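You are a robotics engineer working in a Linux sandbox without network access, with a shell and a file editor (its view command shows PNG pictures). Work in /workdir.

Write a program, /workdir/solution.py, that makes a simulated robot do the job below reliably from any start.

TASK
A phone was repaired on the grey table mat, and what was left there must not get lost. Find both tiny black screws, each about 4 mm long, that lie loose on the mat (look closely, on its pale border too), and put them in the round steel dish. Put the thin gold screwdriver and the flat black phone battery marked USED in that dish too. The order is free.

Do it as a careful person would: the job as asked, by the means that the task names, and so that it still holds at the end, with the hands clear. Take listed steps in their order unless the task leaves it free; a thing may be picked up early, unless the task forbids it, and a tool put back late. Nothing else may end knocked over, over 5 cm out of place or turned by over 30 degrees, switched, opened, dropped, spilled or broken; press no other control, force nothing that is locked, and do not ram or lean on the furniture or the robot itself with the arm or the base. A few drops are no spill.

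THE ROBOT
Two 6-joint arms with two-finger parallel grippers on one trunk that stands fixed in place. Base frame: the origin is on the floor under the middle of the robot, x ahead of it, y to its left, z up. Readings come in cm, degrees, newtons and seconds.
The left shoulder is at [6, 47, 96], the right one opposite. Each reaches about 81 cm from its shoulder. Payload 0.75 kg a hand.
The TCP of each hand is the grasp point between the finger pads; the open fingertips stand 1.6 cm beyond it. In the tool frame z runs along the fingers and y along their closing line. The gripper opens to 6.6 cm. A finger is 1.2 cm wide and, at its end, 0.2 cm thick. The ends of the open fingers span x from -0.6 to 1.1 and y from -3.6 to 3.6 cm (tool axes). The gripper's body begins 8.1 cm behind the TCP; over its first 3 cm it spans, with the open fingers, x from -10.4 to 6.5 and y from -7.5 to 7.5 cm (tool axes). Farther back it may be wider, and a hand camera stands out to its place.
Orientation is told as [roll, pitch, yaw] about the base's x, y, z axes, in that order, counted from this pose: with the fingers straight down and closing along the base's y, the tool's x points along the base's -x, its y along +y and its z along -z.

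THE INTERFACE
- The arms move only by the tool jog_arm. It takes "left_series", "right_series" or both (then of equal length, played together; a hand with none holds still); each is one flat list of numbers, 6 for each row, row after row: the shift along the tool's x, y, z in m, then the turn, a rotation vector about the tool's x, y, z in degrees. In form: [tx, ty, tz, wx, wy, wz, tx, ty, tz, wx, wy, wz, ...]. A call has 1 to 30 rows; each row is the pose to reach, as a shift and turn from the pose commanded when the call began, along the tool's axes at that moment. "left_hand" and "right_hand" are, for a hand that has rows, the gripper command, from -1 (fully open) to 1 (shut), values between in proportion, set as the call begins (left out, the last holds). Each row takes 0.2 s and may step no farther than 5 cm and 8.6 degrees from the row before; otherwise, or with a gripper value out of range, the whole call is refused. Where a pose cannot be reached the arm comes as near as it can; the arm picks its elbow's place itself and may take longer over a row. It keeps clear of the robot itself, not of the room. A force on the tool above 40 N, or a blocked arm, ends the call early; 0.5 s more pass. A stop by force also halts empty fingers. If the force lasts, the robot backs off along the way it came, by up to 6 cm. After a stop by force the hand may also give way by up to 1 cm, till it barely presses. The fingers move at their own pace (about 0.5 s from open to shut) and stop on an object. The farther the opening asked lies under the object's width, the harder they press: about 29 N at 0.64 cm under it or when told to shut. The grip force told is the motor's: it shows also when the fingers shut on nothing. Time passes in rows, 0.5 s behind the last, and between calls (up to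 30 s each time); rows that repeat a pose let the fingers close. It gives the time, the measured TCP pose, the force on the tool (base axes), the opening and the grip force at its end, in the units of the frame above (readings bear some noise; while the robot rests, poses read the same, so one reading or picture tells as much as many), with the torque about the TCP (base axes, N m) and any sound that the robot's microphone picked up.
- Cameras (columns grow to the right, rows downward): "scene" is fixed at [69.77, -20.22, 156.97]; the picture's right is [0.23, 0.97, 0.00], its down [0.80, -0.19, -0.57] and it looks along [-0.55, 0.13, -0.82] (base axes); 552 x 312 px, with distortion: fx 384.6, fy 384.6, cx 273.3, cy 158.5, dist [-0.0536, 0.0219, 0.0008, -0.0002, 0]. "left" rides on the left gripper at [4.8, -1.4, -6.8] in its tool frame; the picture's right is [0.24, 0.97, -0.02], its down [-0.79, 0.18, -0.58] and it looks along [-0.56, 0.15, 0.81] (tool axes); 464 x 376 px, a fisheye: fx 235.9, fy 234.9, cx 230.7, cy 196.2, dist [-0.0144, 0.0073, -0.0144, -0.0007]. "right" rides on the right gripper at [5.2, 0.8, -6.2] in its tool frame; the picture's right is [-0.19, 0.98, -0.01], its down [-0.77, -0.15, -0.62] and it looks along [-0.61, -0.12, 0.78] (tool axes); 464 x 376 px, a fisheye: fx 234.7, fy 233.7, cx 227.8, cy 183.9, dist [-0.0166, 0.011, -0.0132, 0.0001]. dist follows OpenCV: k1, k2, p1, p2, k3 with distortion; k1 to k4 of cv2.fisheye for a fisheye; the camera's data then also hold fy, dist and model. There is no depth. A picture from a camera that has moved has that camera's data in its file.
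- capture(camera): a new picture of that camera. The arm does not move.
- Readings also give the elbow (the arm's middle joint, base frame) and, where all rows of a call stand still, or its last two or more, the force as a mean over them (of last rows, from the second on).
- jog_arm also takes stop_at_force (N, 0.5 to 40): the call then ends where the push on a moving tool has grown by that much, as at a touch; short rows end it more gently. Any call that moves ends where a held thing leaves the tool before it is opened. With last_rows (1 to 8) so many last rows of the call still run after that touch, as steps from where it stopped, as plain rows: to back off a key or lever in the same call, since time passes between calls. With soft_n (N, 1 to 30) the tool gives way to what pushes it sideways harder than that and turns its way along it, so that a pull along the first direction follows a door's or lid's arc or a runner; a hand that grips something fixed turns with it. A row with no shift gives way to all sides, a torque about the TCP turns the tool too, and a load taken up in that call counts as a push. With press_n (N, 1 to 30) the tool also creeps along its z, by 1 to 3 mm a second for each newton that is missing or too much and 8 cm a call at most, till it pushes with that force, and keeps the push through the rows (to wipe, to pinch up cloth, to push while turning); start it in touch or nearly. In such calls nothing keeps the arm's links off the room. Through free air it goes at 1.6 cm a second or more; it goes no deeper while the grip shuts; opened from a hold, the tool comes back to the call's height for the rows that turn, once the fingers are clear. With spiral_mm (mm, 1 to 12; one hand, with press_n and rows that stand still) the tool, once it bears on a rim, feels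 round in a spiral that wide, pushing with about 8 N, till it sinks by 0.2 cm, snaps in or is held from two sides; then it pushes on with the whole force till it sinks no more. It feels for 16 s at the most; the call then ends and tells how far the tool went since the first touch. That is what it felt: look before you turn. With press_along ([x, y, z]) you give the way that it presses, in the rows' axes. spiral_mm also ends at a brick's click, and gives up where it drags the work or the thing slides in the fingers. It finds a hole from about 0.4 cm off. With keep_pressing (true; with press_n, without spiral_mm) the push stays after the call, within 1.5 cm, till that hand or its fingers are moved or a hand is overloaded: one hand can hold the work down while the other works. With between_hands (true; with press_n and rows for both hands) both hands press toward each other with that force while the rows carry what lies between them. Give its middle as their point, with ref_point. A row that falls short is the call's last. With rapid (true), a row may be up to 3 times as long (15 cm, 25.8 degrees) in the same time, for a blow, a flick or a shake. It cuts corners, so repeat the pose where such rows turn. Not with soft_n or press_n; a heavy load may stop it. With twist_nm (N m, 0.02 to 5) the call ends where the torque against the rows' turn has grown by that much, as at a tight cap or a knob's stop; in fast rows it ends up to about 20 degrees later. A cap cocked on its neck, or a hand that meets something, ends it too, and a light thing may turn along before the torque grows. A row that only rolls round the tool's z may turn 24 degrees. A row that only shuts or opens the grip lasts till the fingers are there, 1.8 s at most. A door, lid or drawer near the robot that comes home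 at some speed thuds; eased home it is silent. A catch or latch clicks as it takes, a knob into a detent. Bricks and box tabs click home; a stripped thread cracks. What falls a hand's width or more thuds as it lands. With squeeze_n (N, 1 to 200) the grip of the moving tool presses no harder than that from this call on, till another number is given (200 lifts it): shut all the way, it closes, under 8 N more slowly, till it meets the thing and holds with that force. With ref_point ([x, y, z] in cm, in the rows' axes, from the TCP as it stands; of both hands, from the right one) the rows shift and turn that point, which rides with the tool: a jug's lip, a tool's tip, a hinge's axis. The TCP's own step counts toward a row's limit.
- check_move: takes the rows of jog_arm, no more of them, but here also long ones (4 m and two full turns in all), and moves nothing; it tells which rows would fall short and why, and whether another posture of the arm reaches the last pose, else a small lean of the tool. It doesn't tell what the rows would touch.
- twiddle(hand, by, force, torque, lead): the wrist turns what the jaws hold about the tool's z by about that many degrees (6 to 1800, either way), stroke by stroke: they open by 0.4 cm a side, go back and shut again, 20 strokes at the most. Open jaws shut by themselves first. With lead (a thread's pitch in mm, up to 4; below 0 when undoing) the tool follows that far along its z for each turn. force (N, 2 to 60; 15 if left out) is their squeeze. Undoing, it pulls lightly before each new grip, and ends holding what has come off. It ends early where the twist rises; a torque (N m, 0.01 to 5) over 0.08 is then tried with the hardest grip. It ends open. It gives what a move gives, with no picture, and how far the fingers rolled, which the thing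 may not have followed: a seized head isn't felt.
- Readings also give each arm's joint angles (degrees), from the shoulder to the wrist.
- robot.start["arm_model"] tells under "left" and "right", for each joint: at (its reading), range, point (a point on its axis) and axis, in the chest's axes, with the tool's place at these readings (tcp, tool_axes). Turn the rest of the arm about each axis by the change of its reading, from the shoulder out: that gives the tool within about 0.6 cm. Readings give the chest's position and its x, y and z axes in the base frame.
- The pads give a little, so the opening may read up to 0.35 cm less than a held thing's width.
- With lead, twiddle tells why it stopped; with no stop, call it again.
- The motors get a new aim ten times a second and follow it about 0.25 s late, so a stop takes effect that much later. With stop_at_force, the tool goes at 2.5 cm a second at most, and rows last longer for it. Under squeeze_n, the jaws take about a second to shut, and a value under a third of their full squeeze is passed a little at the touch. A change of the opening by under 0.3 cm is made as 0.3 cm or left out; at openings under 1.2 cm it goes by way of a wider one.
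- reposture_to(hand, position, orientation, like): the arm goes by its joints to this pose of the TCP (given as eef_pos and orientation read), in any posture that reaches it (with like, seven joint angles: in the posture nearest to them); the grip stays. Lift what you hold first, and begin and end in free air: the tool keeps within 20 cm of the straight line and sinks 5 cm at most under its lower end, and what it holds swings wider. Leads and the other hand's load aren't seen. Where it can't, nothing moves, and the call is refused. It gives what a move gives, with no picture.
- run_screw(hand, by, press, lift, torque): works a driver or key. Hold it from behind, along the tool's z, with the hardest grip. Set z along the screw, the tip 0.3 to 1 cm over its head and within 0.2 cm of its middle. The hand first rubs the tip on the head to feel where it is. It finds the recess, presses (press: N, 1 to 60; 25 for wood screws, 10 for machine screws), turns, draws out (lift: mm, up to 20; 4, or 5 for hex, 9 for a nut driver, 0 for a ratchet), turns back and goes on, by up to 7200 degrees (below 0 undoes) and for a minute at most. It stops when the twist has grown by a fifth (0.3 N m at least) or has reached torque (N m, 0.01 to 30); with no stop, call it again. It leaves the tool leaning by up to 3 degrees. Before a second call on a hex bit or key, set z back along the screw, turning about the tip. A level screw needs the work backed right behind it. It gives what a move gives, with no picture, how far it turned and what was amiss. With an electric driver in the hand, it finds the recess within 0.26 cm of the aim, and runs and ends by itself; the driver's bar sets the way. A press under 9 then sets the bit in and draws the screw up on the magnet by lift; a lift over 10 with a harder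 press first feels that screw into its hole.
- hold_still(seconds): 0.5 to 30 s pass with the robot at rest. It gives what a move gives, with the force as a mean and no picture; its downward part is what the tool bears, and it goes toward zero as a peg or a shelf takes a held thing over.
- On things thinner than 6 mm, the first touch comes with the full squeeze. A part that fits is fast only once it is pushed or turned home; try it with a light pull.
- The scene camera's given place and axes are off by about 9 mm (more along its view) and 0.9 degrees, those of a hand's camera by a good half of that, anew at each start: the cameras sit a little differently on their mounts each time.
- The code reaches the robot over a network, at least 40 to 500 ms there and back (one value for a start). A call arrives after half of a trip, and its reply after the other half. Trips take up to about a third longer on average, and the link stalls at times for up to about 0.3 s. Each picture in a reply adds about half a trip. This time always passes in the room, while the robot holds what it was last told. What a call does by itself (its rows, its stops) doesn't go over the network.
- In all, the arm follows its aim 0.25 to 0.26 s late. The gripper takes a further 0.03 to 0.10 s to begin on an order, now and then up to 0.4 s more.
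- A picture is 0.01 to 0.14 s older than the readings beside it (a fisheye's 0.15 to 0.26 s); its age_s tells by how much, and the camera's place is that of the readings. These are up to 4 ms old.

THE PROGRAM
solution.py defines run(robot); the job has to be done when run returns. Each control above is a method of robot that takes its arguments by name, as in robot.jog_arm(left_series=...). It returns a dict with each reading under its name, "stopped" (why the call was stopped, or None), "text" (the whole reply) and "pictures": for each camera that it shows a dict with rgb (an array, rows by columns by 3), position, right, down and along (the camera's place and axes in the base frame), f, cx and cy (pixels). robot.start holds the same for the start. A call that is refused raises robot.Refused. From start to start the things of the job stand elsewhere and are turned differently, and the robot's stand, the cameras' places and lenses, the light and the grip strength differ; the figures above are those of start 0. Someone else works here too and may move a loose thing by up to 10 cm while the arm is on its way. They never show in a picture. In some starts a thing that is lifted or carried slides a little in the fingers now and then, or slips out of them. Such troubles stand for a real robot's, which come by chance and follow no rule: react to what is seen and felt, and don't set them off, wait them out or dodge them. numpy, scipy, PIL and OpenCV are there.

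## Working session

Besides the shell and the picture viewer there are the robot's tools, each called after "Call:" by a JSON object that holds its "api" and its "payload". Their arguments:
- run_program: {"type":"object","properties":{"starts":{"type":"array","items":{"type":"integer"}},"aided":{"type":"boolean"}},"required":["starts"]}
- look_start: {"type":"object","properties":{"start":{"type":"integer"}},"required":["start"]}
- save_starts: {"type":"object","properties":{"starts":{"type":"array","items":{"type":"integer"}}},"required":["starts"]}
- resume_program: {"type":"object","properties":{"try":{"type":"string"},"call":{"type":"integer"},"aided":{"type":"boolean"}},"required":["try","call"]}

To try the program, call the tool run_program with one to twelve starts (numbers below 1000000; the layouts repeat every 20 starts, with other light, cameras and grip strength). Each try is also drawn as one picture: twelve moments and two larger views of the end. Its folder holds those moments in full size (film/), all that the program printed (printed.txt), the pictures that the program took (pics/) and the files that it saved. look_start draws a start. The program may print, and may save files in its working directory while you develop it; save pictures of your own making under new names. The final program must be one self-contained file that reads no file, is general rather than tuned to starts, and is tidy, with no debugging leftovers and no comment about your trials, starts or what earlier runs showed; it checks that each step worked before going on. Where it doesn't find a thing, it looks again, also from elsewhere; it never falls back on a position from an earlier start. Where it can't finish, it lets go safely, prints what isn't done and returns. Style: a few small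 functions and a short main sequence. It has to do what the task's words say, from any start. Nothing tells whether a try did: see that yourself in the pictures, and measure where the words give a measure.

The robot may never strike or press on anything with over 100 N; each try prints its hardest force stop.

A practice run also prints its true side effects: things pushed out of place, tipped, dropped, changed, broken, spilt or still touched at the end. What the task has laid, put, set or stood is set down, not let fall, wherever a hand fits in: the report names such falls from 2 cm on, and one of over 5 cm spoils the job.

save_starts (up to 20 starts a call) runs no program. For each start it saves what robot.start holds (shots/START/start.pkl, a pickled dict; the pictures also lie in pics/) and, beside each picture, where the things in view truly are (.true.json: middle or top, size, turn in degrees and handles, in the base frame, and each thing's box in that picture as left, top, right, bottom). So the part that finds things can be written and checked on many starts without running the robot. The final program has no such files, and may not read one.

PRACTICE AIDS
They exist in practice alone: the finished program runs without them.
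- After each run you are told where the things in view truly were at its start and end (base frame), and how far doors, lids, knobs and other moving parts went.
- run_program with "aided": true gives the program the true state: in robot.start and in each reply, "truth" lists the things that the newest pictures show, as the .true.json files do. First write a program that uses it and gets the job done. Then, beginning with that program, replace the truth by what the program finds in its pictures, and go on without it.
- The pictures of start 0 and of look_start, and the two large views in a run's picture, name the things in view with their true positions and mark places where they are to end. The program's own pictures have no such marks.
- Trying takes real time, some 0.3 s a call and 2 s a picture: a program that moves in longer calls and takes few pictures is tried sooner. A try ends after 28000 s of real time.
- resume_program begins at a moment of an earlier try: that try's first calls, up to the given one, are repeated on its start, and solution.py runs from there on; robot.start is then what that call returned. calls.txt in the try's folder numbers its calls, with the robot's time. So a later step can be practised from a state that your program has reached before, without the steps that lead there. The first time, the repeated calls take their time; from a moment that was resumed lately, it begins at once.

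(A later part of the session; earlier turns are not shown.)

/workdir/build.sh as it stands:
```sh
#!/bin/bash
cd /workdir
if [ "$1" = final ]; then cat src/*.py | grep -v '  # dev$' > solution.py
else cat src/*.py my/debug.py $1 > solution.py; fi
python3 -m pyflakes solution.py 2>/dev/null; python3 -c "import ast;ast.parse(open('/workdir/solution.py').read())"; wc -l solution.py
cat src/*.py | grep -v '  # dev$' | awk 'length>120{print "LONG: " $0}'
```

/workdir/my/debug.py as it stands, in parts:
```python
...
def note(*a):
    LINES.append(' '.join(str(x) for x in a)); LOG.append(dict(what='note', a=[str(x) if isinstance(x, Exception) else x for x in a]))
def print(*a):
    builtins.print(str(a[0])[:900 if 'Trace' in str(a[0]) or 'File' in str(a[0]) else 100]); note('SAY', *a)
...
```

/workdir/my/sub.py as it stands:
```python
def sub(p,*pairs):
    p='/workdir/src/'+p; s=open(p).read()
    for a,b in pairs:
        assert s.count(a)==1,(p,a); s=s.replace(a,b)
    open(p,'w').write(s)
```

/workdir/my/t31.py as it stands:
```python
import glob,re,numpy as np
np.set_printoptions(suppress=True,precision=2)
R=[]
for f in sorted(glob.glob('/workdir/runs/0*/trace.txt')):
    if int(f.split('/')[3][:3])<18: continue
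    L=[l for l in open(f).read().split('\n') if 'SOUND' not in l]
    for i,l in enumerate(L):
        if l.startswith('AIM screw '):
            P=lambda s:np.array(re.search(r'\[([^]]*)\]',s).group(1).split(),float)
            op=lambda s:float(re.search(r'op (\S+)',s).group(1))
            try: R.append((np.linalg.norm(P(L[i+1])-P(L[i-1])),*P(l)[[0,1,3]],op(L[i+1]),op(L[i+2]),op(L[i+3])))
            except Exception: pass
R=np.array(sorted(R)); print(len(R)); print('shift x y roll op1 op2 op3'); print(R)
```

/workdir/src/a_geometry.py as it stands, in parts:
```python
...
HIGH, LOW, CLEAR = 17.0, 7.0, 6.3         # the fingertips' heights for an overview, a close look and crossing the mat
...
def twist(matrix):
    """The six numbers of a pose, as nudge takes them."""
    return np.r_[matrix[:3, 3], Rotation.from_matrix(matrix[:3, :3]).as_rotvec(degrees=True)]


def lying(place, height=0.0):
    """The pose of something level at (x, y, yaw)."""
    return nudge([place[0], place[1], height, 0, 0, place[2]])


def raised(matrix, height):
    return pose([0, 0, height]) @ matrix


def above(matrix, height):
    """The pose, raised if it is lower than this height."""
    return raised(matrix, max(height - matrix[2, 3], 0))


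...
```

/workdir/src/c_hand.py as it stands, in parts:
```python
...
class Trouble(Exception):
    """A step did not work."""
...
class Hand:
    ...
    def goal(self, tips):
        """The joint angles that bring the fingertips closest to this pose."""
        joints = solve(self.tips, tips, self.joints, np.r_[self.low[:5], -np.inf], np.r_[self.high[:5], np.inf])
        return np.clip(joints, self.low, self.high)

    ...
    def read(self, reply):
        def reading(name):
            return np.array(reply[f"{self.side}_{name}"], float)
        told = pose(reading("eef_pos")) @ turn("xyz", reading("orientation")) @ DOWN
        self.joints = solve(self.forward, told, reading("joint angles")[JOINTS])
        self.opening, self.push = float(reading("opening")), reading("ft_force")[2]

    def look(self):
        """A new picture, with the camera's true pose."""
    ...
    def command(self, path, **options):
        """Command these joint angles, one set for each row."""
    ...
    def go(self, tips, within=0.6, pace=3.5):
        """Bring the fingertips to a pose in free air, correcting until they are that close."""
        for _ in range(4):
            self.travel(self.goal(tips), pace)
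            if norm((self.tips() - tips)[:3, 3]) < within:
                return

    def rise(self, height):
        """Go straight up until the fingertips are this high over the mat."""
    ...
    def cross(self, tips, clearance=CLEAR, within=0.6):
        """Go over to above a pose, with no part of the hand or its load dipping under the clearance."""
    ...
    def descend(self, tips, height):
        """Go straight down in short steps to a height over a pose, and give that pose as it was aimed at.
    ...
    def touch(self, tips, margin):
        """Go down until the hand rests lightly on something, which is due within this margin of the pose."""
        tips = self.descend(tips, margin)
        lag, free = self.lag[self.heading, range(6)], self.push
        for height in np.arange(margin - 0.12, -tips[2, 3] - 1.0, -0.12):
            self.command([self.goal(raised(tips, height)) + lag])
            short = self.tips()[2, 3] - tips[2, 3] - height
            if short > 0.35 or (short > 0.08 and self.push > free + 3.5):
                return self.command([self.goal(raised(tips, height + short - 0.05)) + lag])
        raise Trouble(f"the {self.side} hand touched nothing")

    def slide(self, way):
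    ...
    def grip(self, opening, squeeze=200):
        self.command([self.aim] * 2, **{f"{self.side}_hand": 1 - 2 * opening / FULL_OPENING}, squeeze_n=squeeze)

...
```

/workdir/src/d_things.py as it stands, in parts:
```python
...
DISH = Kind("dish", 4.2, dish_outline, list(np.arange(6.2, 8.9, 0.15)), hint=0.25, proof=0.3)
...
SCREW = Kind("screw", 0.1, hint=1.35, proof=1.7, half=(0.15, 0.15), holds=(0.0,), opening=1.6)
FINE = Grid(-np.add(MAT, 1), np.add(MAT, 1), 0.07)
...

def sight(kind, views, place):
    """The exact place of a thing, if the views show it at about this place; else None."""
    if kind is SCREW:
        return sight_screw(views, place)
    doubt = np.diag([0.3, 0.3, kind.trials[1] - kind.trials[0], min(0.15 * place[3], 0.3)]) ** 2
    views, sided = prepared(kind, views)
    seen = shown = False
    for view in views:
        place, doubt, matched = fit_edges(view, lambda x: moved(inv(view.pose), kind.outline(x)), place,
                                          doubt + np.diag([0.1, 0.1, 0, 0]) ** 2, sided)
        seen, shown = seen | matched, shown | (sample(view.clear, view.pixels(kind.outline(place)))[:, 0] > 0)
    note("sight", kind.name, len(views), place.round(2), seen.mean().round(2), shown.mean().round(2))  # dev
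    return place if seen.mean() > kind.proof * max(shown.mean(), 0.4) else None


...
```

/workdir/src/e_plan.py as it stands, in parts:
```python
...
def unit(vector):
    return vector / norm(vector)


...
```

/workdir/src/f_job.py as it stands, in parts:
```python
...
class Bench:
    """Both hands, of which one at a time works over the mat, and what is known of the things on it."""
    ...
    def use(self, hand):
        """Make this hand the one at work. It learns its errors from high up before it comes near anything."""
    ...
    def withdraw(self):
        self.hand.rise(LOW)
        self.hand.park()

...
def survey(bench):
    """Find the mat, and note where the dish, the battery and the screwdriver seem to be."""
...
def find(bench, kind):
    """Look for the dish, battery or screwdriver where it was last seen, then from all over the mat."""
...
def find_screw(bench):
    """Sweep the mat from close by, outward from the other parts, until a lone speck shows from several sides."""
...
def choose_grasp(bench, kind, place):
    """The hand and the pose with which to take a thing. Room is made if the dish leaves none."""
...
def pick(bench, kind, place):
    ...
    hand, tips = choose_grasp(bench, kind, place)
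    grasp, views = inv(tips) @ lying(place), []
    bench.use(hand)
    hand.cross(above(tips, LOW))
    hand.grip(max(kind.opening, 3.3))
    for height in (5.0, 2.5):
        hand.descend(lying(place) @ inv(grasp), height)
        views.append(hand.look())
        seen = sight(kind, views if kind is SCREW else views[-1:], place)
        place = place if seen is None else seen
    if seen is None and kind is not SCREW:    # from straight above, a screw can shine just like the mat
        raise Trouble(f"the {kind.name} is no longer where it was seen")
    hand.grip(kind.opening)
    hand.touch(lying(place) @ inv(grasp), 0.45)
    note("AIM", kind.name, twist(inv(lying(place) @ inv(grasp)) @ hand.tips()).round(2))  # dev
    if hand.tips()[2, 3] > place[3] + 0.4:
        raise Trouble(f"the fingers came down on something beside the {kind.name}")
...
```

```bash
cd /workdir && cat > my/t60.py <<'E'
import glob,re,numpy as np
for name in ('battery','screwdriver'):
    R=[]
    for f in sorted(glob.glob('/workdir/runs/0*/trace.txt')):
        if int(f.split('/')[3][:3])<14: continue
        L=[l for l in open(f).read().split('\n') if not l.startswith(' ')]
        for i,l in enumerate(L):
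            if l.startswith(f'sight {name} 1 ') and not L[i-1].startswith('locate'):
                s,h=map(float,l.split(']')[1].split()); R.append((round(s/max(h,.4),2),h,f.split('/')[3]))
    R.sort(); print(name,len(R)); print(R[:70])
E
python3 my/t60.py; python3 my/t31.py
```

```text
battery 284
[(0.0, 1.0, '018_start52'), (0.0, 1.0, '018_start52'), (0.05, 1.0, '014_start40'), (0.07, 1.0, '026_start12'), (0.13, 1.0, '014_start46'), (0.14, 1.0, '018_start47'), (0.15, 1.0, '014_start46'), (0.38, 1.0, '031_start6'), (0.4, 1.0, '031_start6'), (0.4, 1.0, '031_start6'), (0.4, 1.0, '031_start6'), (0.4, 1.0, '031_start6'), (0.41, 1.0, '031_start6'), (0.42, 1.0, '031_start6'), (0.42, 1.0, '031_start6'), (0.42, 1.0, '031_start6'), (0.42, 1.0, '031_start6'), (0.42, 1.0, '031_start6'), (0.42, 1.0, '031_start6'), (0.42, 1.0, '031_start6'), (0.42, 1.0, '031_start6'), (0.42, 1.0, '031_start6'), (0.42, 1.0, '031_start6'), (0.43, 1.0, '031_start6'), (0.43, 1.0, '031_start6'), (0.43, 1.0, '031_start6'), (0.43, 1.0, '031_start6'), (0.43, 1.0, '031_start6'), (0.44, 1.0, '028_start27'), (0.44, 1.0, '031_start6'), (0.44, 1.0, '031_start6'), (0.44, 1.0, '031_start6'), (0.44, 1.0, '031_start6'), (0.44, 1.0, '031_start6'), (0.44, 1.0, '031_start6'), (0.44, 1.0, '031_start6'), (0.44, 1.0, '031_start6'), (0.44, 1.0, '031_start6'), (0.44, 1.0, '031_start6'), (0.44, 1.0, '031_start6'), (0.44, 1.0, '031_start6'), (0.44, 1.0, '031_start6'), (0.44, 1.0, '031_start6'), (0.44, 1.0, '031_start6'), (0.44, 1.0, '031_start6'), (0.44, 1.0, '031_start6'), (0.44, 1.0, '031_start6'), (0.44, 1.0, '031_start6'), (0.45, 1.0, '028_start7'), (0.45, 1.0, '028_start7'), (0.45, 1.0, '031_start6'), (0.45, 1.0, '031_start6'), (0.45, 1.0, '031_start6'), (0.45, 1.0, '031_start6'), (0.45, 1.0, '031_start6'), (0.45, 1.0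, '031_start6'), (0.46, 1.0, '028_start27'), (0.46, 1.0, '028_start27'), (0.46, 1.0, '028_start7'), (0.46, 1.0, '028_start7'), (0.46, 1.0, '028_start7'), (0.46, 1.0, '028_start7'), (0.47, 1.0, '028_start27'), (0.47, 1.0, '028_start7'), (0.48, 1.0, '028_start27'), (0.48, 1.0, '028_start7'), (0.52, 1.0, '026_start1'), (0.56, 1.0, '028_start27'), (0.56, 1.0, '028_start27'), (0.58, 1.0, '026_start1')]
screwdriver 114
[(0.0, 1.0, '018_start43'), (0.0, 1.0, '018_start43'), (0.0, 1.0, '030_start4'), (0.02, 1.0, '029_start16'), (0.04, 1.0, '029_start16'), (0.04, 1.0, '029_start16'), (0.27, 1.0, '029_start16'), (0.41, 1.0, '029_start16'), (0.42, 1.0, '029_start16'), (0.42, 1.0, '029_start7'), (0.44, 1.0, '029_start16'), (0.47, 1.0, '029_start16'), (0.56, 0.98, '029_start7'), (0.62, 0.68, '029_start7'), (0.65, 0.81, '029_start7'), (0.65, 1.0, '029_start9'), (0.65, 1.0, '029_start9'), (0.66, 1.0, '024_start20'), (0.66, 1.0, '024_start23'), (0.67, 1.0, '018_start41'), (0.67, 1.0, '018_start52'), (0.68, 1.0, '018_start41'), (0.68, 1.0, '018_start45'), (0.68, 1.0, '024_start20'), (0.68, 1.0, '024_start23'), (0.68, 1.0, '029_start16'), (0.68, 1.0, '029_start7'), (0.69, 1.0, '014_start48'), (0.69, 1.0, '018_start45'), (0.69, 1.0, '018_start47'), (0.69, 1.0, '029_start16'), (0.7, 1.0, '018_start60'), (0.7, 1.0, '024_start59'), (0.7, 1.0, '029_start7'), (0.7, 1.0, '029_start9'), (0.7, 1.0, '031_start17'), (0.71, 1.0, '018_start47'), (0.72, 1.0, '018_start52'), (0.72, 1.0, '031_start17'), (0.73, 1.0, '014_start48'), (0.73, 1.0, '014_start56'), (0.73, 1.0, '024_start59'), (0.73, 1.0, '031_start13'), (0.73, 1.0, '031_start17'), (0.74, 1.0, '018_start60'), (0.74, 1.0, '029_start9'), (0.74, 1.0, '031_start17'), (0.75, 0.77, '029_start7'), (0.75, 1.0, '018_start43'), (0.76, 1.0, '014_start50'),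 (0.76, 1.0, '014_start56'), (0.76, 1.0, '030_start4'), (0.76, 1.0, '031_start13'), (0.76, 1.0, '031_start17'), (0.77, 0.8, '029_start7'), (0.77, 0.83, '024_start40'), (0.77, 1.0, '018_start43'), (0.77, 1.0, '018_start49'), (0.77, 1.0, '029_start4'), (0.77, 1.0, '029_start9'), (0.77, 1.0, '029_start9'), (0.77, 1.0, '031_start13'), (0.77, 1.0, '031_start13'), (0.77, 1.0, '031_start13'), (0.77, 1.0, '031_start17'), (0.78, 0.78, '024_start40'), (0.78, 1.0, '029_start16'), (0.78, 1.0, '031_start13'), (0.79, 1.0, '018_start49'), (0.79, 1.0, '029_start4')]
59
shift x y roll op1 op2 op3
[[ 0.01 -0.05  0.04 -0.4   0.35  0.2   0.2 ]
 [ 0.01 -0.06 -0.    0.05  0.46  0.19  0.19]
 [ 0.02  0.24 -0.03 -0.32  0.26  0.2   0.2 ]
 [ 0.02  0.03  0.07 -0.09  0.28  0.22  0.22]
 [ 0.03 -0.01 -0.01 -0.62  0.23  0.2   0.2 ]
 [ 0.04  0.26  0.07  0.04  0.43  0.2   0.2 ]
 [ 0.04 -0.04 -0.07 -0.13  0.28  0.19  0.19]
 [ 0.05  0.03 -0.   -0.04  0.27  0.16  0.16]
 [ 0.08  0.07 -0.07 -0.27  0.36  0.18  0.18]
 [ 0.09 -0.01 -0.03  0.39  0.42  0.21  0.21]
 [ 0.1   0.05 -0.05  0.11  0.39  0.2   0.2 ]
 [ 0.1   0.13  0.07 -0.18  0.39  0.39  0.2 ]
 [ 0.11  0.02 -0.03  0.32  0.26  0.2   0.2 ]
 [ 0.12 -0.05 -0.05  0.56  0.4   0.2   0.2 ]
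 [ 0.12  0.07  0.02  0.01  0.3   0.17  0.2 ]
 [ 0.12 -0.15  0.07  0.23  0.23  0.2   0.2 ]
 [ 0.12  0.09  0.09  0.73  0.23  0.2   0.2 ]
 [ 0.13 -0.07  0.01 -1.42  0.41  0.2   0.2 ]
 [ 0.13 -0.04 -0.04 -1.05  0.28  0.22  0.22]
 [ 0.14  0.01 -0.   -0.22  0.27  0.2   0.2 ]
 [ 0.14  0.06  0.02  0.86  0.26  0.06  0.  ]
 [ 0.16  0.05  0.    0.91  0.42  0.2   0.2 ]
 [ 0.18 -0.02  0.01 -0.94  0.34  0.31  0.31]
 [ 0.18 -0.02  0.   -0.28  0.23  0.2   0.2 ]
 [ 0.2   0.12 -0.01 -0.3   0.25  0.2   0.2 ]
 [ 0.2  -0.03 -0.04 -0.07  0.34  0.34  0.34]
 [ 0.2  -0.03 -0.02  0.17  0.41  0.1   0.1 ]
 [ 0.2   0.08  0.06  0.13  0.23  0.19  0.19]
 [ 0.2   0.07  0.02 -0.06  0.27  0.17  0.17]
 [ 0.2   0.19  0.07  0.28  0.24  0.3   0.3 ]
 [ 0.2  -0.09  0.02 -0.38  0.32  0.32  0.19]
 [ 0.21 -0.07  0.01  0.34  0.45  0.42  0.3 ]
 [ 0.22  0.09  0.01  0.44  0.32  0.32  0.32]
 [ 0.23  0.    0.02 -0.45  0.36  0.34  0.32]
 [ 0.23 -0.01 -0.14  0.78  0.26  0.2   0.2 ]
 [ 0.24  0.08 -0.05 -0.04  0.44  0.18  0.18]
 [ 0.25  0.04  0.   -0.59  0.27  0.34  0.34]
 [ 0.25 -0.34  0.11 -0.95  0.42  0.    0.  ]
 [ 0.26  0.06  0.13 -0.52  0.24  0.18  0.18]
 [ 0.26  0.09 -0.01 -0.76  0.31  0.2   0.2 ]
 [ 0.27  0.02  0.08 -0.57  0.34  0.3   0.3 ]
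 [ 0.28 -0.04  0.03  0.07  0.33  0.33  0.33]
 [ 0.28  0.04  0.02 -0.48  0.51  0.33  0.33]
 [ 0.28  0.01 -0.02 -0.14  0.35  0.35  0.35]
 [ 0.29  0.   -0.04 -0.23  0.34  0.34  0.34]
 [ 0.29  0.01  0.09 -0.95  0.33  0.33  0.3 ]
 [ 0.29  0.05  0.01 -0.23  0.28  0.33  0.33]
 [ 0.3   0.04  0.05 -0.71  0.26  0.21  0.21]
 [ 0.31  0.05 -0.11 -0.5   0.42  0.29  0.29]
 [ 0.32  0.15 -0.01  0.32  0.41  0.31  0.31]
 [ 0.34  0.32 -0.11 -0.38  0.41  0.2   0.2 ]
 [ 0.34 -0.06 -0.02  0.6   0.5   0.02  0.02]
 [ 0.35  0.06  0.06 -0.73  0.32  0.2   0.21]
 [ 0.37 -0.01 -0.05  0.1   0.42  0.26  0.27]
 [ 0.38 -0.04 -0.04  0.35  0.45  0.2   0.2 ]
 [ 0.41  0.16  0.05 -0.5   0.32  0.32  0.32]
 [ 0.42 -0.02  0.02 -0.45  0.35  0.27  0.27]
 [ 0.47 -0.04  0.04 -0.37  0.26  0.2   0.2 ]
 [ 0.48  0.21  0.04  0.52  0.27  0.    0.  ]]
```

```bash
cd /workdir && cp -r src my/src_ctx6 && cd my && python3 - <<'E'
from sub import sub
sub('d_things.py',('def sight(kind, views, place):','def sight(kind, views, place, strictness=1.0):'),
 ('seen.mean() > kind.proof * max(shown.mean(), 0.4) else None','seen.mean() > strictness * kind.proof * max(shown.mean(), 0.4) else None'))
sub('f_job.py',('seen = sight(kind, views if kind is SCREW else views[-1:], place)','seen = sight(kind, views if kind is SCREW else views[-1:], place, strictness=0.7)'))
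E
cat > x9.py <<'E'
# dev experiment: how much the hand is dragged as the fingers close on bare mat
def _run(robot):
    bench = Bench(robot); survey(bench); bench.dish = find(bench, DISH); rng = np.random.default_rng(1)
    place = find_screw(bench)
    out = unit(np.array([-10., -12]) - place[:2]); place[:2] += 1.5 * out
    hand, tips = choose_grasp(bench, SCREW, place); grasp = inv(tips) @ lying(place)
    bench.use(hand); hand.cross(above(tips, LOW)); hand.grip(3.3); hand.descend(tips, 2.5); hand.look()
    for n in range(40):
        share = (0, 0.25, 0.5, 0.7, 0.85)[n % 5]
        if n % 5 == 0: place[2] = rng.uniform(-60, 60)
        hand.go(above(lying(place) @ inv(grasp), 4.0), pace=4)
        hand.grip(1.6); hand.touch(lying(place) @ inv(grasp), 0.45); at = hand.tips(); f0 = hand.push
        if share:
            other = hand.joints + hand.lag[1 - hand.heading, range(6)]
            hand.command([hand.aim + share * (other - hand.aim)])
        eased = hand.tips(); f1 = hand.push
        hand.grip(0.3)
        note('VAR', share, *twist(inv(at) @ eased)[:3].round(2), *twist(inv(eased) @ hand.tips())[:3].round(2), round(at[2, 3], 2), hand.opening, f0, f1)
        hand.rise(2.0)
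E
cd .. && ./build.sh my/x9.py
```

```text
1201 solution.py
```

Call:
{"api": "run_program", "payload": {"starts": [6,13,0], "aided": true}}

```text
start 6: the program ran to its end; ended at 880 s after 656 calls; force stops 0; side effects: the hand isn't clear of screw; picture: runs/032_start6/film.png
truly, at the start (base frame, cm): steel parts dish middle [44.6, 9.3, 79.1], turned -87.0 degrees; precision screwdriver middle [36.9, 20.2, 77.5], turned -145.0 degrees; used phone battery middle [36.6, -15.6, 77.2], turned 97.0 degrees; red glasses middle [46.1, 30.1, 78.9], turned -53.0 degrees; table mat middle [49.9, 9.5, 77.0], turned -83.0 degrees; red glasses left arm middle [46.6, 30.0, 77.7], turned to -0.0 degrees (shut 0.0, open 84.0); red glasses right arm middle [46.3, 30.8, 77.5], turned to -0.0 degrees (shut 0.0, open 84.0); black glasses middle [53.5, 29.4, 79.0], turned -39.0 degrees; black glasses left arm middle [54.1, 29.5, 77.7], turned to -0.0 degrees (shut 0.0, open 84.0); black glasses right arm middle [53.6, 30.2, 77.5], turned to -0.0 degrees (shut 0.0, open 84.0); green phone middle [61.8, 7.6, 77.6], turned -176.0 degrees
truly, at the end (base frame, cm): tiny screw middle [33.1, -3.4, 77.3], turned 131.0 degrees; steel parts dish middle [44.6, 9.4, 79.1], turned -87.0 degrees; precision screwdriver middle [37.0, 20.3, 77.5], turned -145.0 degrees; used phone battery middle [36.6, -15.5, 77.2], turned 97.0 degrees; phone volume rocker middle [58.2, 2.9, 77.6], turned to 0.0 degrees (shut 0.0, open 3.0); table mat middle [50.1, 9.7, 77.0], turned -84.0 degrees; green phone middle [61.8, 7.7, 77.6], turned -176.0 degrees; charging plug middle [77.4, -12.2, 77.2], turned 42.0 degrees; red glasses middle [46.2, 30.2, 78.9], turned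 -53.0 degrees; red glasses right arm middle [46.3, 30.8, 77.5], turned to -0.0 degrees (shut 0.0, open 84.0); red glasses left arm middle [46.7, 30.1, 77.7], turned to -0.0 degrees (shut 0.0, open 84.0); screwdriver swivel cap middle [33.9, 24.7, 77.5], turned to 0.0 degrees (shut 0.0, open 360.0); black pry stick middle [77.3, 4.0, 77.2], turned -103.0 degrees; black glasses middle [53.6, 29.4, 79.0], turned -39.0 degrees; black glasses right arm middle [53.7, 30.2, 77.5], turned to -0.0 degrees (shut 0.0, open 84.0); black glasses left arm middle [54.2, 29.5, 77.7], turned to -0.0 degrees (shut 0.0, open 84.0)
truly, parts that move: red glasses left arm turns from 0 (shut) to 84 (open) degrees: -0 at the start, -0 to -0 on the way, -0 at the end; red glasses right arm turns from 0 (shut) to 84 (open) degrees: -0 at the start, -0 to -0 on the way, -0 at the end; black glasses left arm turns from 0 (shut) to 84 (open) degrees: -0 at the start, -0 to -0 on the way, -0 at the end; black glasses right arm turns from 0 (shut) to 84 (open) degrees: -0 at the start, -0 to -0 on the way, -0 at the end; glasses case lid turns from 0 (shut) to 95 (open) degrees: -0 at the start, -0 to -0 on the way, -0 at the end; screwdriver swivel cap turns from 0 (shut) to 360 (open) degrees: -0 at the start, -0 to -0 on the way, 0 at the end; phone volume rocker turns from 0 (shut) to 3 (open) degrees: -0 at the start, -0 to -0 on the way, 0 at the end; phone power button slides from 0 (shut) to 1 (open) mm: -0 at the start, -0 to -0 on the way, -0 at the end

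start 13: the program ran to its end; ended at 989 s after 676 calls; force stops 0; side effects: none; picture: runs/032_start13/film.png
truly, at the start (base frame, cm): steel parts dish middle [42.0, -4.2, 78.9], turned -60.0 degrees; precision screwdriver middle [35.0, 11.6, 77.3], turned -176.0 degrees; used phone battery middle [28.2, -20.4, 77.1], turned -134.0 degrees; table mat middle [45.7, 1.9, 76.8], turned -92.0 degrees; red glasses middle [44.9, 22.9, 78.8], turned -61.0 degrees; red glasses left arm middle [45.4, 22.7, 77.5], turned to -0.0 degrees (shut 0.0, open 84.0); red glasses right arm middle [45.1, 23.5, 77.3], turned to -0.0 degrees (shut 0.0, open 84.0); black glasses middle [52.1, 21.2, 78.7], turned -47.0 degrees; black glasses left arm middle [52.7, 21.1, 77.5], turned to -0.0 degrees (shut 0.0, open 84.0); black glasses right arm middle [52.3, 21.9, 77.3], turned to -0.0 degrees (shut 0.0, open 84.0); green phone middle [57.2, -1.6, 77.4], turned 176.0 degrees
truly, at the end (base frame, cm): tiny screw middle [29.1, -0.8, 77.1], turned 150.0 degrees; steel parts dish middle [42.0, -4.1, 78.9], turned -60.0 degrees; precision screwdriver middle [35.1, 11.6, 77.3], turned -176.0 degrees; used phone battery middle [28.2, -20.3, 77.1], turned -134.0 degrees; table mat middle [45.9, 2.1, 76.8], turned -92.0 degrees; green phone middle [57.3, -1.5, 77.4], turned 176.0 degrees; red glasses middle [45.0, 22.9, 78.8], turned -61.0 degrees; black pry stick middle [76.0, -8.3, 77.0], turned -57.0 degrees; red glasses right arm middle [45.2, 23.6, 77.3], turned to -0.0 degrees (shut 0.0, open 84.0); red glasses left arm middle [45.4, 22.7, 77.5], turned to -0.0 degrees (shut 0.0, open 84.0); white charging lead middle [79.6, -35.9, 77.3]; black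 glasses middle [52.2, 21.2, 78.7], turned -47.0 degrees; black glasses right arm middle [52.3, 21.9, 77.3], turned to -0.0 degrees (shut 0.0, open 84.0); black glasses left arm middle [52.7, 21.2, 77.5], turned to -0.0 degrees (shut 0.0, open 84.0)
truly, parts that move: red glasses left arm turns from 0 (shut) to 84 (open) degrees: -0 at the start, -0 to -0 on the way, -0 at the end; red glasses right arm turns from 0 (shut) to 84 (open) degrees: -0 at the start, -0 to -0 on the way, -0 at the end; black glasses left arm turns from 0 (shut) to 84 (open) degrees: -0 at the start, -0 to -0 on the way, -0 at the end; black glasses right arm turns from 0 (shut) to 84 (open) degrees: -0 at the start, -0 to -0 on the way, -0 at the end; screwdriver swivel cap turns from 0 (shut) to 360 (open) degrees: -0 at the start, -0 to -0 on the way, -0 at the end; phone volume rocker turns from 0 (shut) to 3 (open) degrees: -0 at the start, -0 to -0 on the way, 0 at the end

start 0: the program ran to its end; ended at 887 s after 629 calls; force stops 0; side effects: the hand isn't clear of screw; picture: runs/032_start0/film.png
truly, at the start (base frame, cm): steel parts dish middle [34.0, -8.2, 79.1], turned -139.0 degrees; precision screwdriver middle [35.7, 12.3, 77.2], turned 28.0 degrees; used phone battery middle [40.3, -24.0, 77.0], turned 77.0 degrees; screwdriver swivel cap middle [38.3, 7.5, 77.2], turned to 0.0 degrees (shut 0.0, open 360.0); table mat middle [44.2, 1.0, 76.7], turned -94.0 degrees; red glasses middle [44.3, 22.0, 78.7], turned -63.0 degrees; red glasses left arm middle [44.7, 21.8, 77.4], turned to -0.0 degrees (shut 0.0, open 84.0); red glasses right arm middle [44.5, 22.6, 77.2], turned to -0.0 degrees (shut 0.0, open 84.0); black glasses middle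 [51.4, 19.9, 78.6], turned -50.0 degrees; black glasses left arm middle [52.0, 19.8, 77.4], turned to -0.0 degrees (shut 0.0, open 84.0); green phone middle [55.5, -3.0, 77.3], turned 174.0 degrees; black glasses right arm middle [51.6, 20.6, 77.2], turned to -0.0 degrees (shut 0.0, open 84.0); charging plug middle [68.6, -29.1, 77.0], turned 30.0 degrees
truly, at the end (base frame, cm): steel parts dish middle [34.0, -8.2, 79.1], turned -139.0 degrees; precision screwdriver middle [35.8, 12.3, 77.2], turned 28.0 degrees; used phone battery middle [40.3, -24.0, 77.0], turned 77.0 degrees; table mat middle [44.4, 1.1, 76.7], turned -94.0 degrees; green phone middle [55.6, -3.0, 77.3], turned 174.0 degrees; red glasses middle [44.3, 22.0, 78.7], turned -63.0 degrees; red glasses right arm middle [44.6, 22.6, 77.2], turned to -0.0 degrees (shut 0.0, open 84.0); red glasses left arm middle [44.8, 21.8, 77.4], turned to -0.0 degrees (shut 0.0, open 84.0); charging plug middle [68.6, -29.1, 77.0], turned 30.0 degrees; black pry stick middle [68.8, -8.8, 76.9], turned -108.0 degrees; black glasses middle [51.5, 19.9, 78.6], turned -50.0 degrees; black glasses right arm middle [51.7, 20.6, 77.2], turned to -0.0 degrees (shut 0.0, open 84.0); black glasses left arm middle [52.0, 19.9, 77.4], turned to -0.0 degrees (shut 0.0, open 84.0)
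truly, parts that move: screwdriver swivel cap turns from 0 (shut) to 360 (open) degrees: 0 at the start, 0 to 0 on the way, 0 at the end; red glasses left arm turns from 0 (shut) to 84 (open) degrees: -0 at the start, -0 to -0 on the way, -0 at the end; red glasses right arm turns from 0 (shut) to 84 (open) degrees: -0 at the start, -0 to -0 on the way, -0 at the end; black glasses left arm turns from 0 (shut) to 84 (open) degrees: -0 at the start, -0 to -0 on the way, -0 at the end; black glasses right arm turns from 0 (shut) to 84 (open) degrees: -0 at the start, -0 to -0 on the way, -0 at the end; phone volume rocker turns from 0 (shut) to 3 (open) degrees: 0 at the start, 0 to 0 on the way, 0 at the end; phone power button slides from 0 (shut) to 1 (open) mm: -0 at the start, -0 to -0 on the way, -0 at the end; spray button slides from 0 (shut) to 5 (open) mm: -0 at the start, -0 to -0 on the way, -0 at the end
```

```bash
cd /workdir && cp my/final_ctx5a.py solution.py && cat > my/t61.py <<'E'
import glob,sys,numpy as np
np.set_printoptions(suppress=True,precision=2,linewidth=200)
for f in sorted(glob.glob(f'/workdir/runs/{sys.argv[1]}*/trace.txt')):
    R=np.array([l.split()[1:] for l in open(f) if l.startswith('VAR')],float); print(f)
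    for s in np.unique(R[:,0]):
        r=R[R[:,0]==s]; print(s,'rise',-r[:,3],'ease xy',np.hypot(r[:,1],r[:,2]).max().round(2),'shift y',r[:,5],'|x|',abs(r[:,4]).max(),'z',r[:,6].mean().round(2),'f',r[:,9:].mean(0), 'at',r[:,7].mean().round(2),r[:,7].std().round(2))
E
python3 my/t61.py 032
```

```text
/workdir/runs/032_start0/trace.txt
0.0 rise [-0.  0. -0. -0.  0. -0.  0. -0.] ease xy 0.0 shift y [ 0.16  0.18  0.04  0.05 -0.02  0.2  -0.04  0.32] |x| 0.05 z -0.0 f [10.38 10.38] at 0.07 0.01
0.25 rise [-0.01 -0.01 -0.   -0.01 -0.   -0.01 -0.   -0.  ] ease xy 0.02 shift y [-0.05 -0.01  0.05 -0.   -0.01  0.02  0.    0.08] |x| 0.11 z -0.01 f [9.95 4.2 ] at 0.07 0.02
0.5 rise [ 0.04 -0.01  0.    0.   -0.   -0.   -0.01  0.01] ease xy 0.08 shift y [ 0.    0.02  0.    0.02 -0.03  0.07  0.07  0.01] |x| 0.09 z -0.0 f [10.15 -0.82] at 0.08 0.01
0.7 rise [-0.   -0.01  0.01  0.06  0.    0.01 -0.   -0.01] ease xy 0.1 shift y [ 0.04 -0.04  0.03 -0.09 -0.02  0.05  0.02 -0.  ] |x| 0.09 z -0.0 f [ 9.65 -4.08] at 0.07 0.01
0.85 rise [-0.    0.   -0.01 -0.   -0.    0.07 -0.01  0.  ] ease xy 0.09 shift y [ 0.02 -0.03  0.02  0.   -0.04 -0.01 -0.02  0.05] |x| 0.08 z -0.0 f [10.22 -7.41] at 0.07 0.01
/workdir/runs/032_start13/trace.txt
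0.0 rise [ 0. -0. -0. -0. -0.  0.  0. -0.] ease xy 0.0 shift y [ 0.25  0.28 -0.   -0.19 -0.17 -0.01  0.16  0.18] |x| 0.05 z -0.0 f [9.85 9.85] at -0.1 0.01
0.25 rise [-0.    0.    0.01  0.01 -0.   -0.    0.01 -0.01] ease xy 0.01 shift y [ 0.12  0.15 -0.03 -0.1   0.05  0.03 -0.    0.13] |x| 0.08 z 0.0 f [8.76 4.88] at -0.1 0.01
0.5 rise [0.01 0.01 0.02 0.02 0.01 0.01 0.01 0.02] ease xy 0.1 shift y [ 0.02 -0.05  0.06  0.01  0.01  0.03 -0.04  0.05] |x| 0.1 z -0.01 f [8.68 0.29] at -0.1 0.01
0.7 rise [0.02 0.01 0.02 0.01 0.04 0.05 0.01 0.03] ease xy 0.07 shift y [-0.02  0.01  0.02 -0.07  0.03  0.03  0.05  0.02] |x| 0.11 z -0.0 f [ 8.97 -4.61] at -0.1 0.01
0.85 rise [0.01 0.01 0.02 0.02 0.02 0.02 0.02 0.02] ease xy 0.02 shift y [ 0.02  0.03  0.01  0.01  0.03  0.01 -0.   -0.  ] |x| 0.03 z -0.01 f [ 8.9 -5.8] at -0.1 0.01
/workdir/runs/032_start6/trace.txt
0.0 rise [ 0.  0. -0. -0. -0. -0.  0. -0.] ease xy 0.0 shift y [-0.31  0.26 -0.23 -0.1  -0.05 -0.14 -0.26 -0.19] |x| 0.09 z 0.01 f [8.97 8.97] at 0.01 0.01
0.25 rise [ 0.    0.01  0.08 -0.   -0.    0.05  0.01  0.  ] ease xy 0.16 shift y [-0.04 -0.04 -0.01 -0.04 -0.2   0.07 -0.13 -0.27] |x| 0.09 z 0.0 f [9.58 4.4 ] at 0.01 0.02
0.5 rise [ 0.    0.18  0.01 -0.    0.   -0.   -0.01 -0.01] ease xy 0.13 shift y [-0.03 -0.04  0.03  0.02  0.02 -0.05 -0.08  0.02] |x| 0.1 z -0.01 f [10.11  0.19] at 0.0 0.01
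0.7 rise [ 0.   -0.    0.07  0.08 -0.01 -0.01 -0.01 -0.  ] ease xy 0.15 shift y [-0.05  0.    0.07 -0.12 -0.04 -0.06 -0.03  0.05] |x| 0.18 z -0.01 f [ 7.98 -2.97] at 0.0 0.01
0.85 rise [ 0.37  0.09 -0.    0.05  0.    0.    0.   -0.  ] ease xy 0.37 shift y [ 0.05 -0.11  0.06 -0.05 -0.17 -0.08  0.01 -0.27] |x| 0.17 z -0.03 f [ 8.71 -5.06] at 0.01 0.01
```

```bash
cd /workdir; grep -h "^VAR 0.5\|^VAR 0.25" runs/032_start6/trace.txt; grep -B7 "^VAR 0.5 .* -0.18 " runs/032_start6/trace.txt;  grep -B7 "^VAR 0.25 .* -0.08 " runs/032_start6/trace.txt | head -9; grep -h "^VAR 0.5" runs/032_start0/trace.txt runs/032_start13/trace.txt
```

```text
VAR 0.25 -0.01 -0.0 -0.0 -0.09 -0.04 0.0 0.01 0.2 7.7 5.5
VAR 0.5 0.01 -0.01 -0.0 -0.02 -0.03 0.0 -0.02 0.23 10.6 -0.2
VAR 0.25 -0.03 0.0 -0.01 0.02 -0.04 0.0 -0.0 0.39 6.5 4.0
VAR 0.5 -0.08 -0.1 -0.18 -0.02 -0.04 -0.04 -0.0 0.39 9.1 -1.5
VAR 0.25 -0.12 0.1 -0.08 -0.01 -0.01 -0.01 0.01 0.27 10.0 3.1
VAR 0.5 0.01 -0.01 -0.01 0.03 0.03 -0.01 -0.01 0.39 12.6 -2.8
VAR 0.25 0.0 0.01 0.0 -0.01 -0.04 0.01 0.04 0.35 11.3 4.7
VAR 0.5 0.0 0.0 0.0 0.02 0.02 -0.01 -0.0 0.31 10.7 1.5
VAR 0.25 0.01 -0.01 0.0 -0.04 -0.2 0.03 0.03 0.39 9.4 3.8
VAR 0.5 0.0 0.0 -0.0 -0.05 0.02 -0.01 0.0 0.31 9.1 1.8
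VAR 0.25 -0.07 -0.02 -0.05 0.01 0.07 -0.03 -0.02 0.27 8.5 3.5
VAR 0.5 0.0 0.0 0.0 -0.1 -0.05 -0.02 0.0 0.35 11.1 -0.3
VAR 0.25 -0.0 0.0 -0.01 -0.07 -0.13 -0.0 -0.0 0.23 13.3 5.1
VAR 0.5 0.01 0.01 0.01 -0.04 -0.08 -0.01 0.01 0.2 11.2 1.3
VAR 0.25 0.0 0.0 -0.0 0.01 -0.27 0.02 0.01 0.35 9.9 5.5
VAR 0.5 0.0 -0.01 0.01 0.05 0.02 -0.01 0.02 0.39 6.5 1.7
    call156 t236 r n1 [ -8.55 -24.36   0.03] tilt 1 lag [ 0.    0.1  -0.89 -0.07  0.01 -0.17] el 79 fz 6.9 F 11 op 1.56 
    call157 t237 r n1 [ -8.5  -24.35   0.01] tilt 1 lag [ 0.06  0.17 -0.8  -0.16 -0.08 -0.07] el 79 fz 9.7 F 10 op 1.56 
    call158 t238 r n1 [ -8.46 -24.34   0.01] tilt 1 lag [ 0.04  0.28 -0.75 -0.08 -0.16 -0.13] el 79 fz 9.6 F 10 op 1.56 
    call159 t239 r n1 [ -8.45 -24.34  -0.  ] tilt 1 lag [ 0.02  0.43 -0.8  -0.01 -0.19 -0.19] el 79 fz 9.9 F 13 op 1.56 
    call160 t240 r n1 [ -8.45 -24.34  -0.  ] tilt 1 lag [ 0.02  0.33 -0.81 -0.   -0.08 -0.19] el 79 fz 9.1 F 12 op 1.56 
    call161 t241 r n1 [ -8.34 -24.27   0.18] tilt 0 lag [ 0.04 -1.06 -0.58  0.04 -0.18 -0.07] el 79 fz -1.5 F 14 op 1.6 
    call162 t242 r n2 [ -8.3  -24.25   0.22] tilt 0 lag [ 0.05 -1.09 -0.42  0.03 -0.3  -0.05] el 79 fz 0.4 F 13 op 0.39 G
VAR 0.5 -0.08 -0.1 -0.18 -0.02 -0.04 -0.04 -0.0 0.39 9.1 -1.5
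    call220 t319 r n1 [ -8.47 -24.37   0.01] tilt 1 lag [-0.16  0.05 -0.54  0.2  -0.44 -0.51] el 79 fz 6.7 F 12 op 1.64 
    call221 t320 r n1 [ -8.46 -24.36   0.01] tilt 1 lag [-0.19  0.19 -0.55  0.29 -0.5  -0.59] el 79 fz 7.7 F 8 op 1.68 
    call222 t321 r n1 [ -8.45 -24.35   0.01] tilt 1 lag [-0.13  0.3  -0.49  0.13 -0.66 -0.46] el 79 fz 8.8 F 11 op 1.68 
    call223 t322 r n1 [ -8.44 -24.34   0.01] tilt 1 lag [-0.17  0.44 -0.51  0.21 -0.72 -0.54] el 79 fz 12.3 F 14 op 1.68 
    call224 t323 r n1 [ -8.43 -24.33   0.01] tilt 1 lag [-0.17  0.17 -0.49  0.21 -0.47 -0.53] el 79 fz 10.0 F 15 op 1.68 
    call225 t324 r n1 [ -8.29 -24.26   0.09] tilt 1 lag [-0.1  -0.5  -0.43  0.18 -0.19 -0.43] el 79 fz 3.1 F 18 op 1.64 
    call226 t325 r n2 [ -8.28 -24.28   0.1 ] tilt 1 lag [-0.11 -0.54 -0.34  0.26 -0.32 -0.48] el 79 fz 2.9 F 11 op 0.27 G
VAR 0.25 -0.12 0.1 -0.08 -0.01 -0.01 -0.01 0.01 0.27 10.0 3.1
VAR 0.5 -0.03 0.01 -0.04 -0.04 0.0 -0.02 0.07 0.24 11.0 -0.1
VAR 0.5 -0.0 0.02 0.01 -0.01 0.02 -0.01 0.09 0.29 6.9 -1.9
VAR 0.5 0.06 -0.05 -0.0 0.01 0.0 -0.0 0.07 0.38 8.6 -1.3
VAR 0.5 -0.0 0.01 -0.0 -0.01 0.02 -0.0 0.07 0.34 8.9 -2.6
VAR 0.5 0.01 0.0 0.0 -0.09 -0.03 0.02 0.09 0.37 11.4 -1.1
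VAR 0.5 0.0 -0.0 0.0 -0.07 0.07 -0.01 0.08 0.37 10.4 1.4
VAR 0.5 -0.0 0.01 0.01 -0.0 0.07 -0.01 0.09 0.24 12.1 1.3
VAR 0.5 0.07 -0.02 -0.01 0.02 0.01 -0.0 0.07 0.35 11.9 -2.3
VAR 0.5 -0.02 -0.02 -0.01 -0.01 0.02 -0.01 -0.1 0.2 7.8 1.7
VAR 0.5 0.0 -0.01 -0.01 -0.03 -0.05 0.0 -0.1 0.23 8.4 1.3
VAR 0.5 0.02 -0.07 -0.02 0.0 0.06 0.0 -0.11 0.23 8.7 -0.6
VAR 0.5 0.05 0.09 -0.02 -0.03 0.01 -0.01 -0.1 0.38 7.6 -2.4
VAR 0.5 -0.0 0.0 -0.01 -0.04 0.01 -0.01 -0.1 0.32 8.5 1.1
VAR 0.5 -0.01 -0.01 -0.01 -0.05 0.03 -0.02 -0.1 0.38 9.8 1.0
VAR 0.5 0.01 0.01 -0.01 -0.06 -0.04 0.0 -0.08 0.32 7.7 -0.7
VAR 0.5 0.01 0.02 -0.02 -0.1 0.05 0.0 -0.09 0.35 10.9 0.9
```

```bash
cd /workdir/my && python3 - <<'E'
from sub import sub
sub('c_hand.py',('''                return self.command([self.goal(raised(tips, height + short - 0.05)) + lag])
        raise Trouble(f"the {self.side} hand touched nothing")
''','''                return self.ease()
        raise Trouble(f"the {self.side} hand touched nothing")

    def ease(self):
        """Stop pushing against the joints' friction, so that the fingers hardly rub on what they rest on."""
        ahead, back = (self.lag[heading, range(6)] for heading in (self.heading, 1 - self.heading))
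        self.command([self.joints + 0.62 * ahead + 0.38 * back])
'''))
E
cat > x10.py <<'E'
# dev experiment: ways of shutting on a screw after easing
def _run(robot):
    bench = Bench(robot); survey(bench); bench.dish = find(bench, DISH); rng = np.random.default_rng(int(bench.dish[2] * 1000))
    def g(o, s=200):
        hand.grip(o, s); log.append('%.2f' % hand.opening)
    def A(): g(0.3); g(0, 6)
    def B(): g(0, 6); g(0, 6)
    def C(): g(0.7); g(0, 6)
    for life in range(2):
        place = find_screw(bench); hand, tips = choose_grasp(bench, SCREW, place); grasp = inv(tips) @ lying(place)
        bench.use(hand); hand.cross(above(tips, LOW)); held = 0.2
        for n in range(21):
            variant = (A, B, C)[rng.integers(3)]
            place[2] = rng.uniform(-25, 25); log = []
            hand.grip(3.3)
            hand.go(above(lying(place) @ inv(grasp), 4.5), pace=4); hand.descend(lying(place) @ inv(grasp), 2.5)
            seen = sight(SCREW, [hand.look()], place); place = place if seen is None else seen
            hand.grip(1.6); hand.touch(lying(place) @ inv(grasp), 0.45); at = hand.tips()
            variant(); shift = twist(inv(at) @ hand.tips())[1]; hand.rise(1.5); before, held = held, hand.opening
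            note('VAR', n, variant.__name__, int(seen is not None), before, *log, held, round(shift, 2), round(at[2, 3], 2))
            with suppress(Trouble): hand.touch(at, 0.4)
            place[:2] = (hand.tips() @ grasp)[:2, 3]
            hand.grip(1.6); hand.rise(2.0)
            if held < 0.08 and before < 0.08: break
        bench.tried += 9 * (norm(FINE.xy - place[:2], axis=2) < 1.0)
    bench.withdraw()
_command0 = _command
def _command(self, path, **o):
    with suppress(Stopped): _command0(self, path, **o)
E
cd .. && ./build.sh my/x10.py
```

```text
1216 solution.py
```

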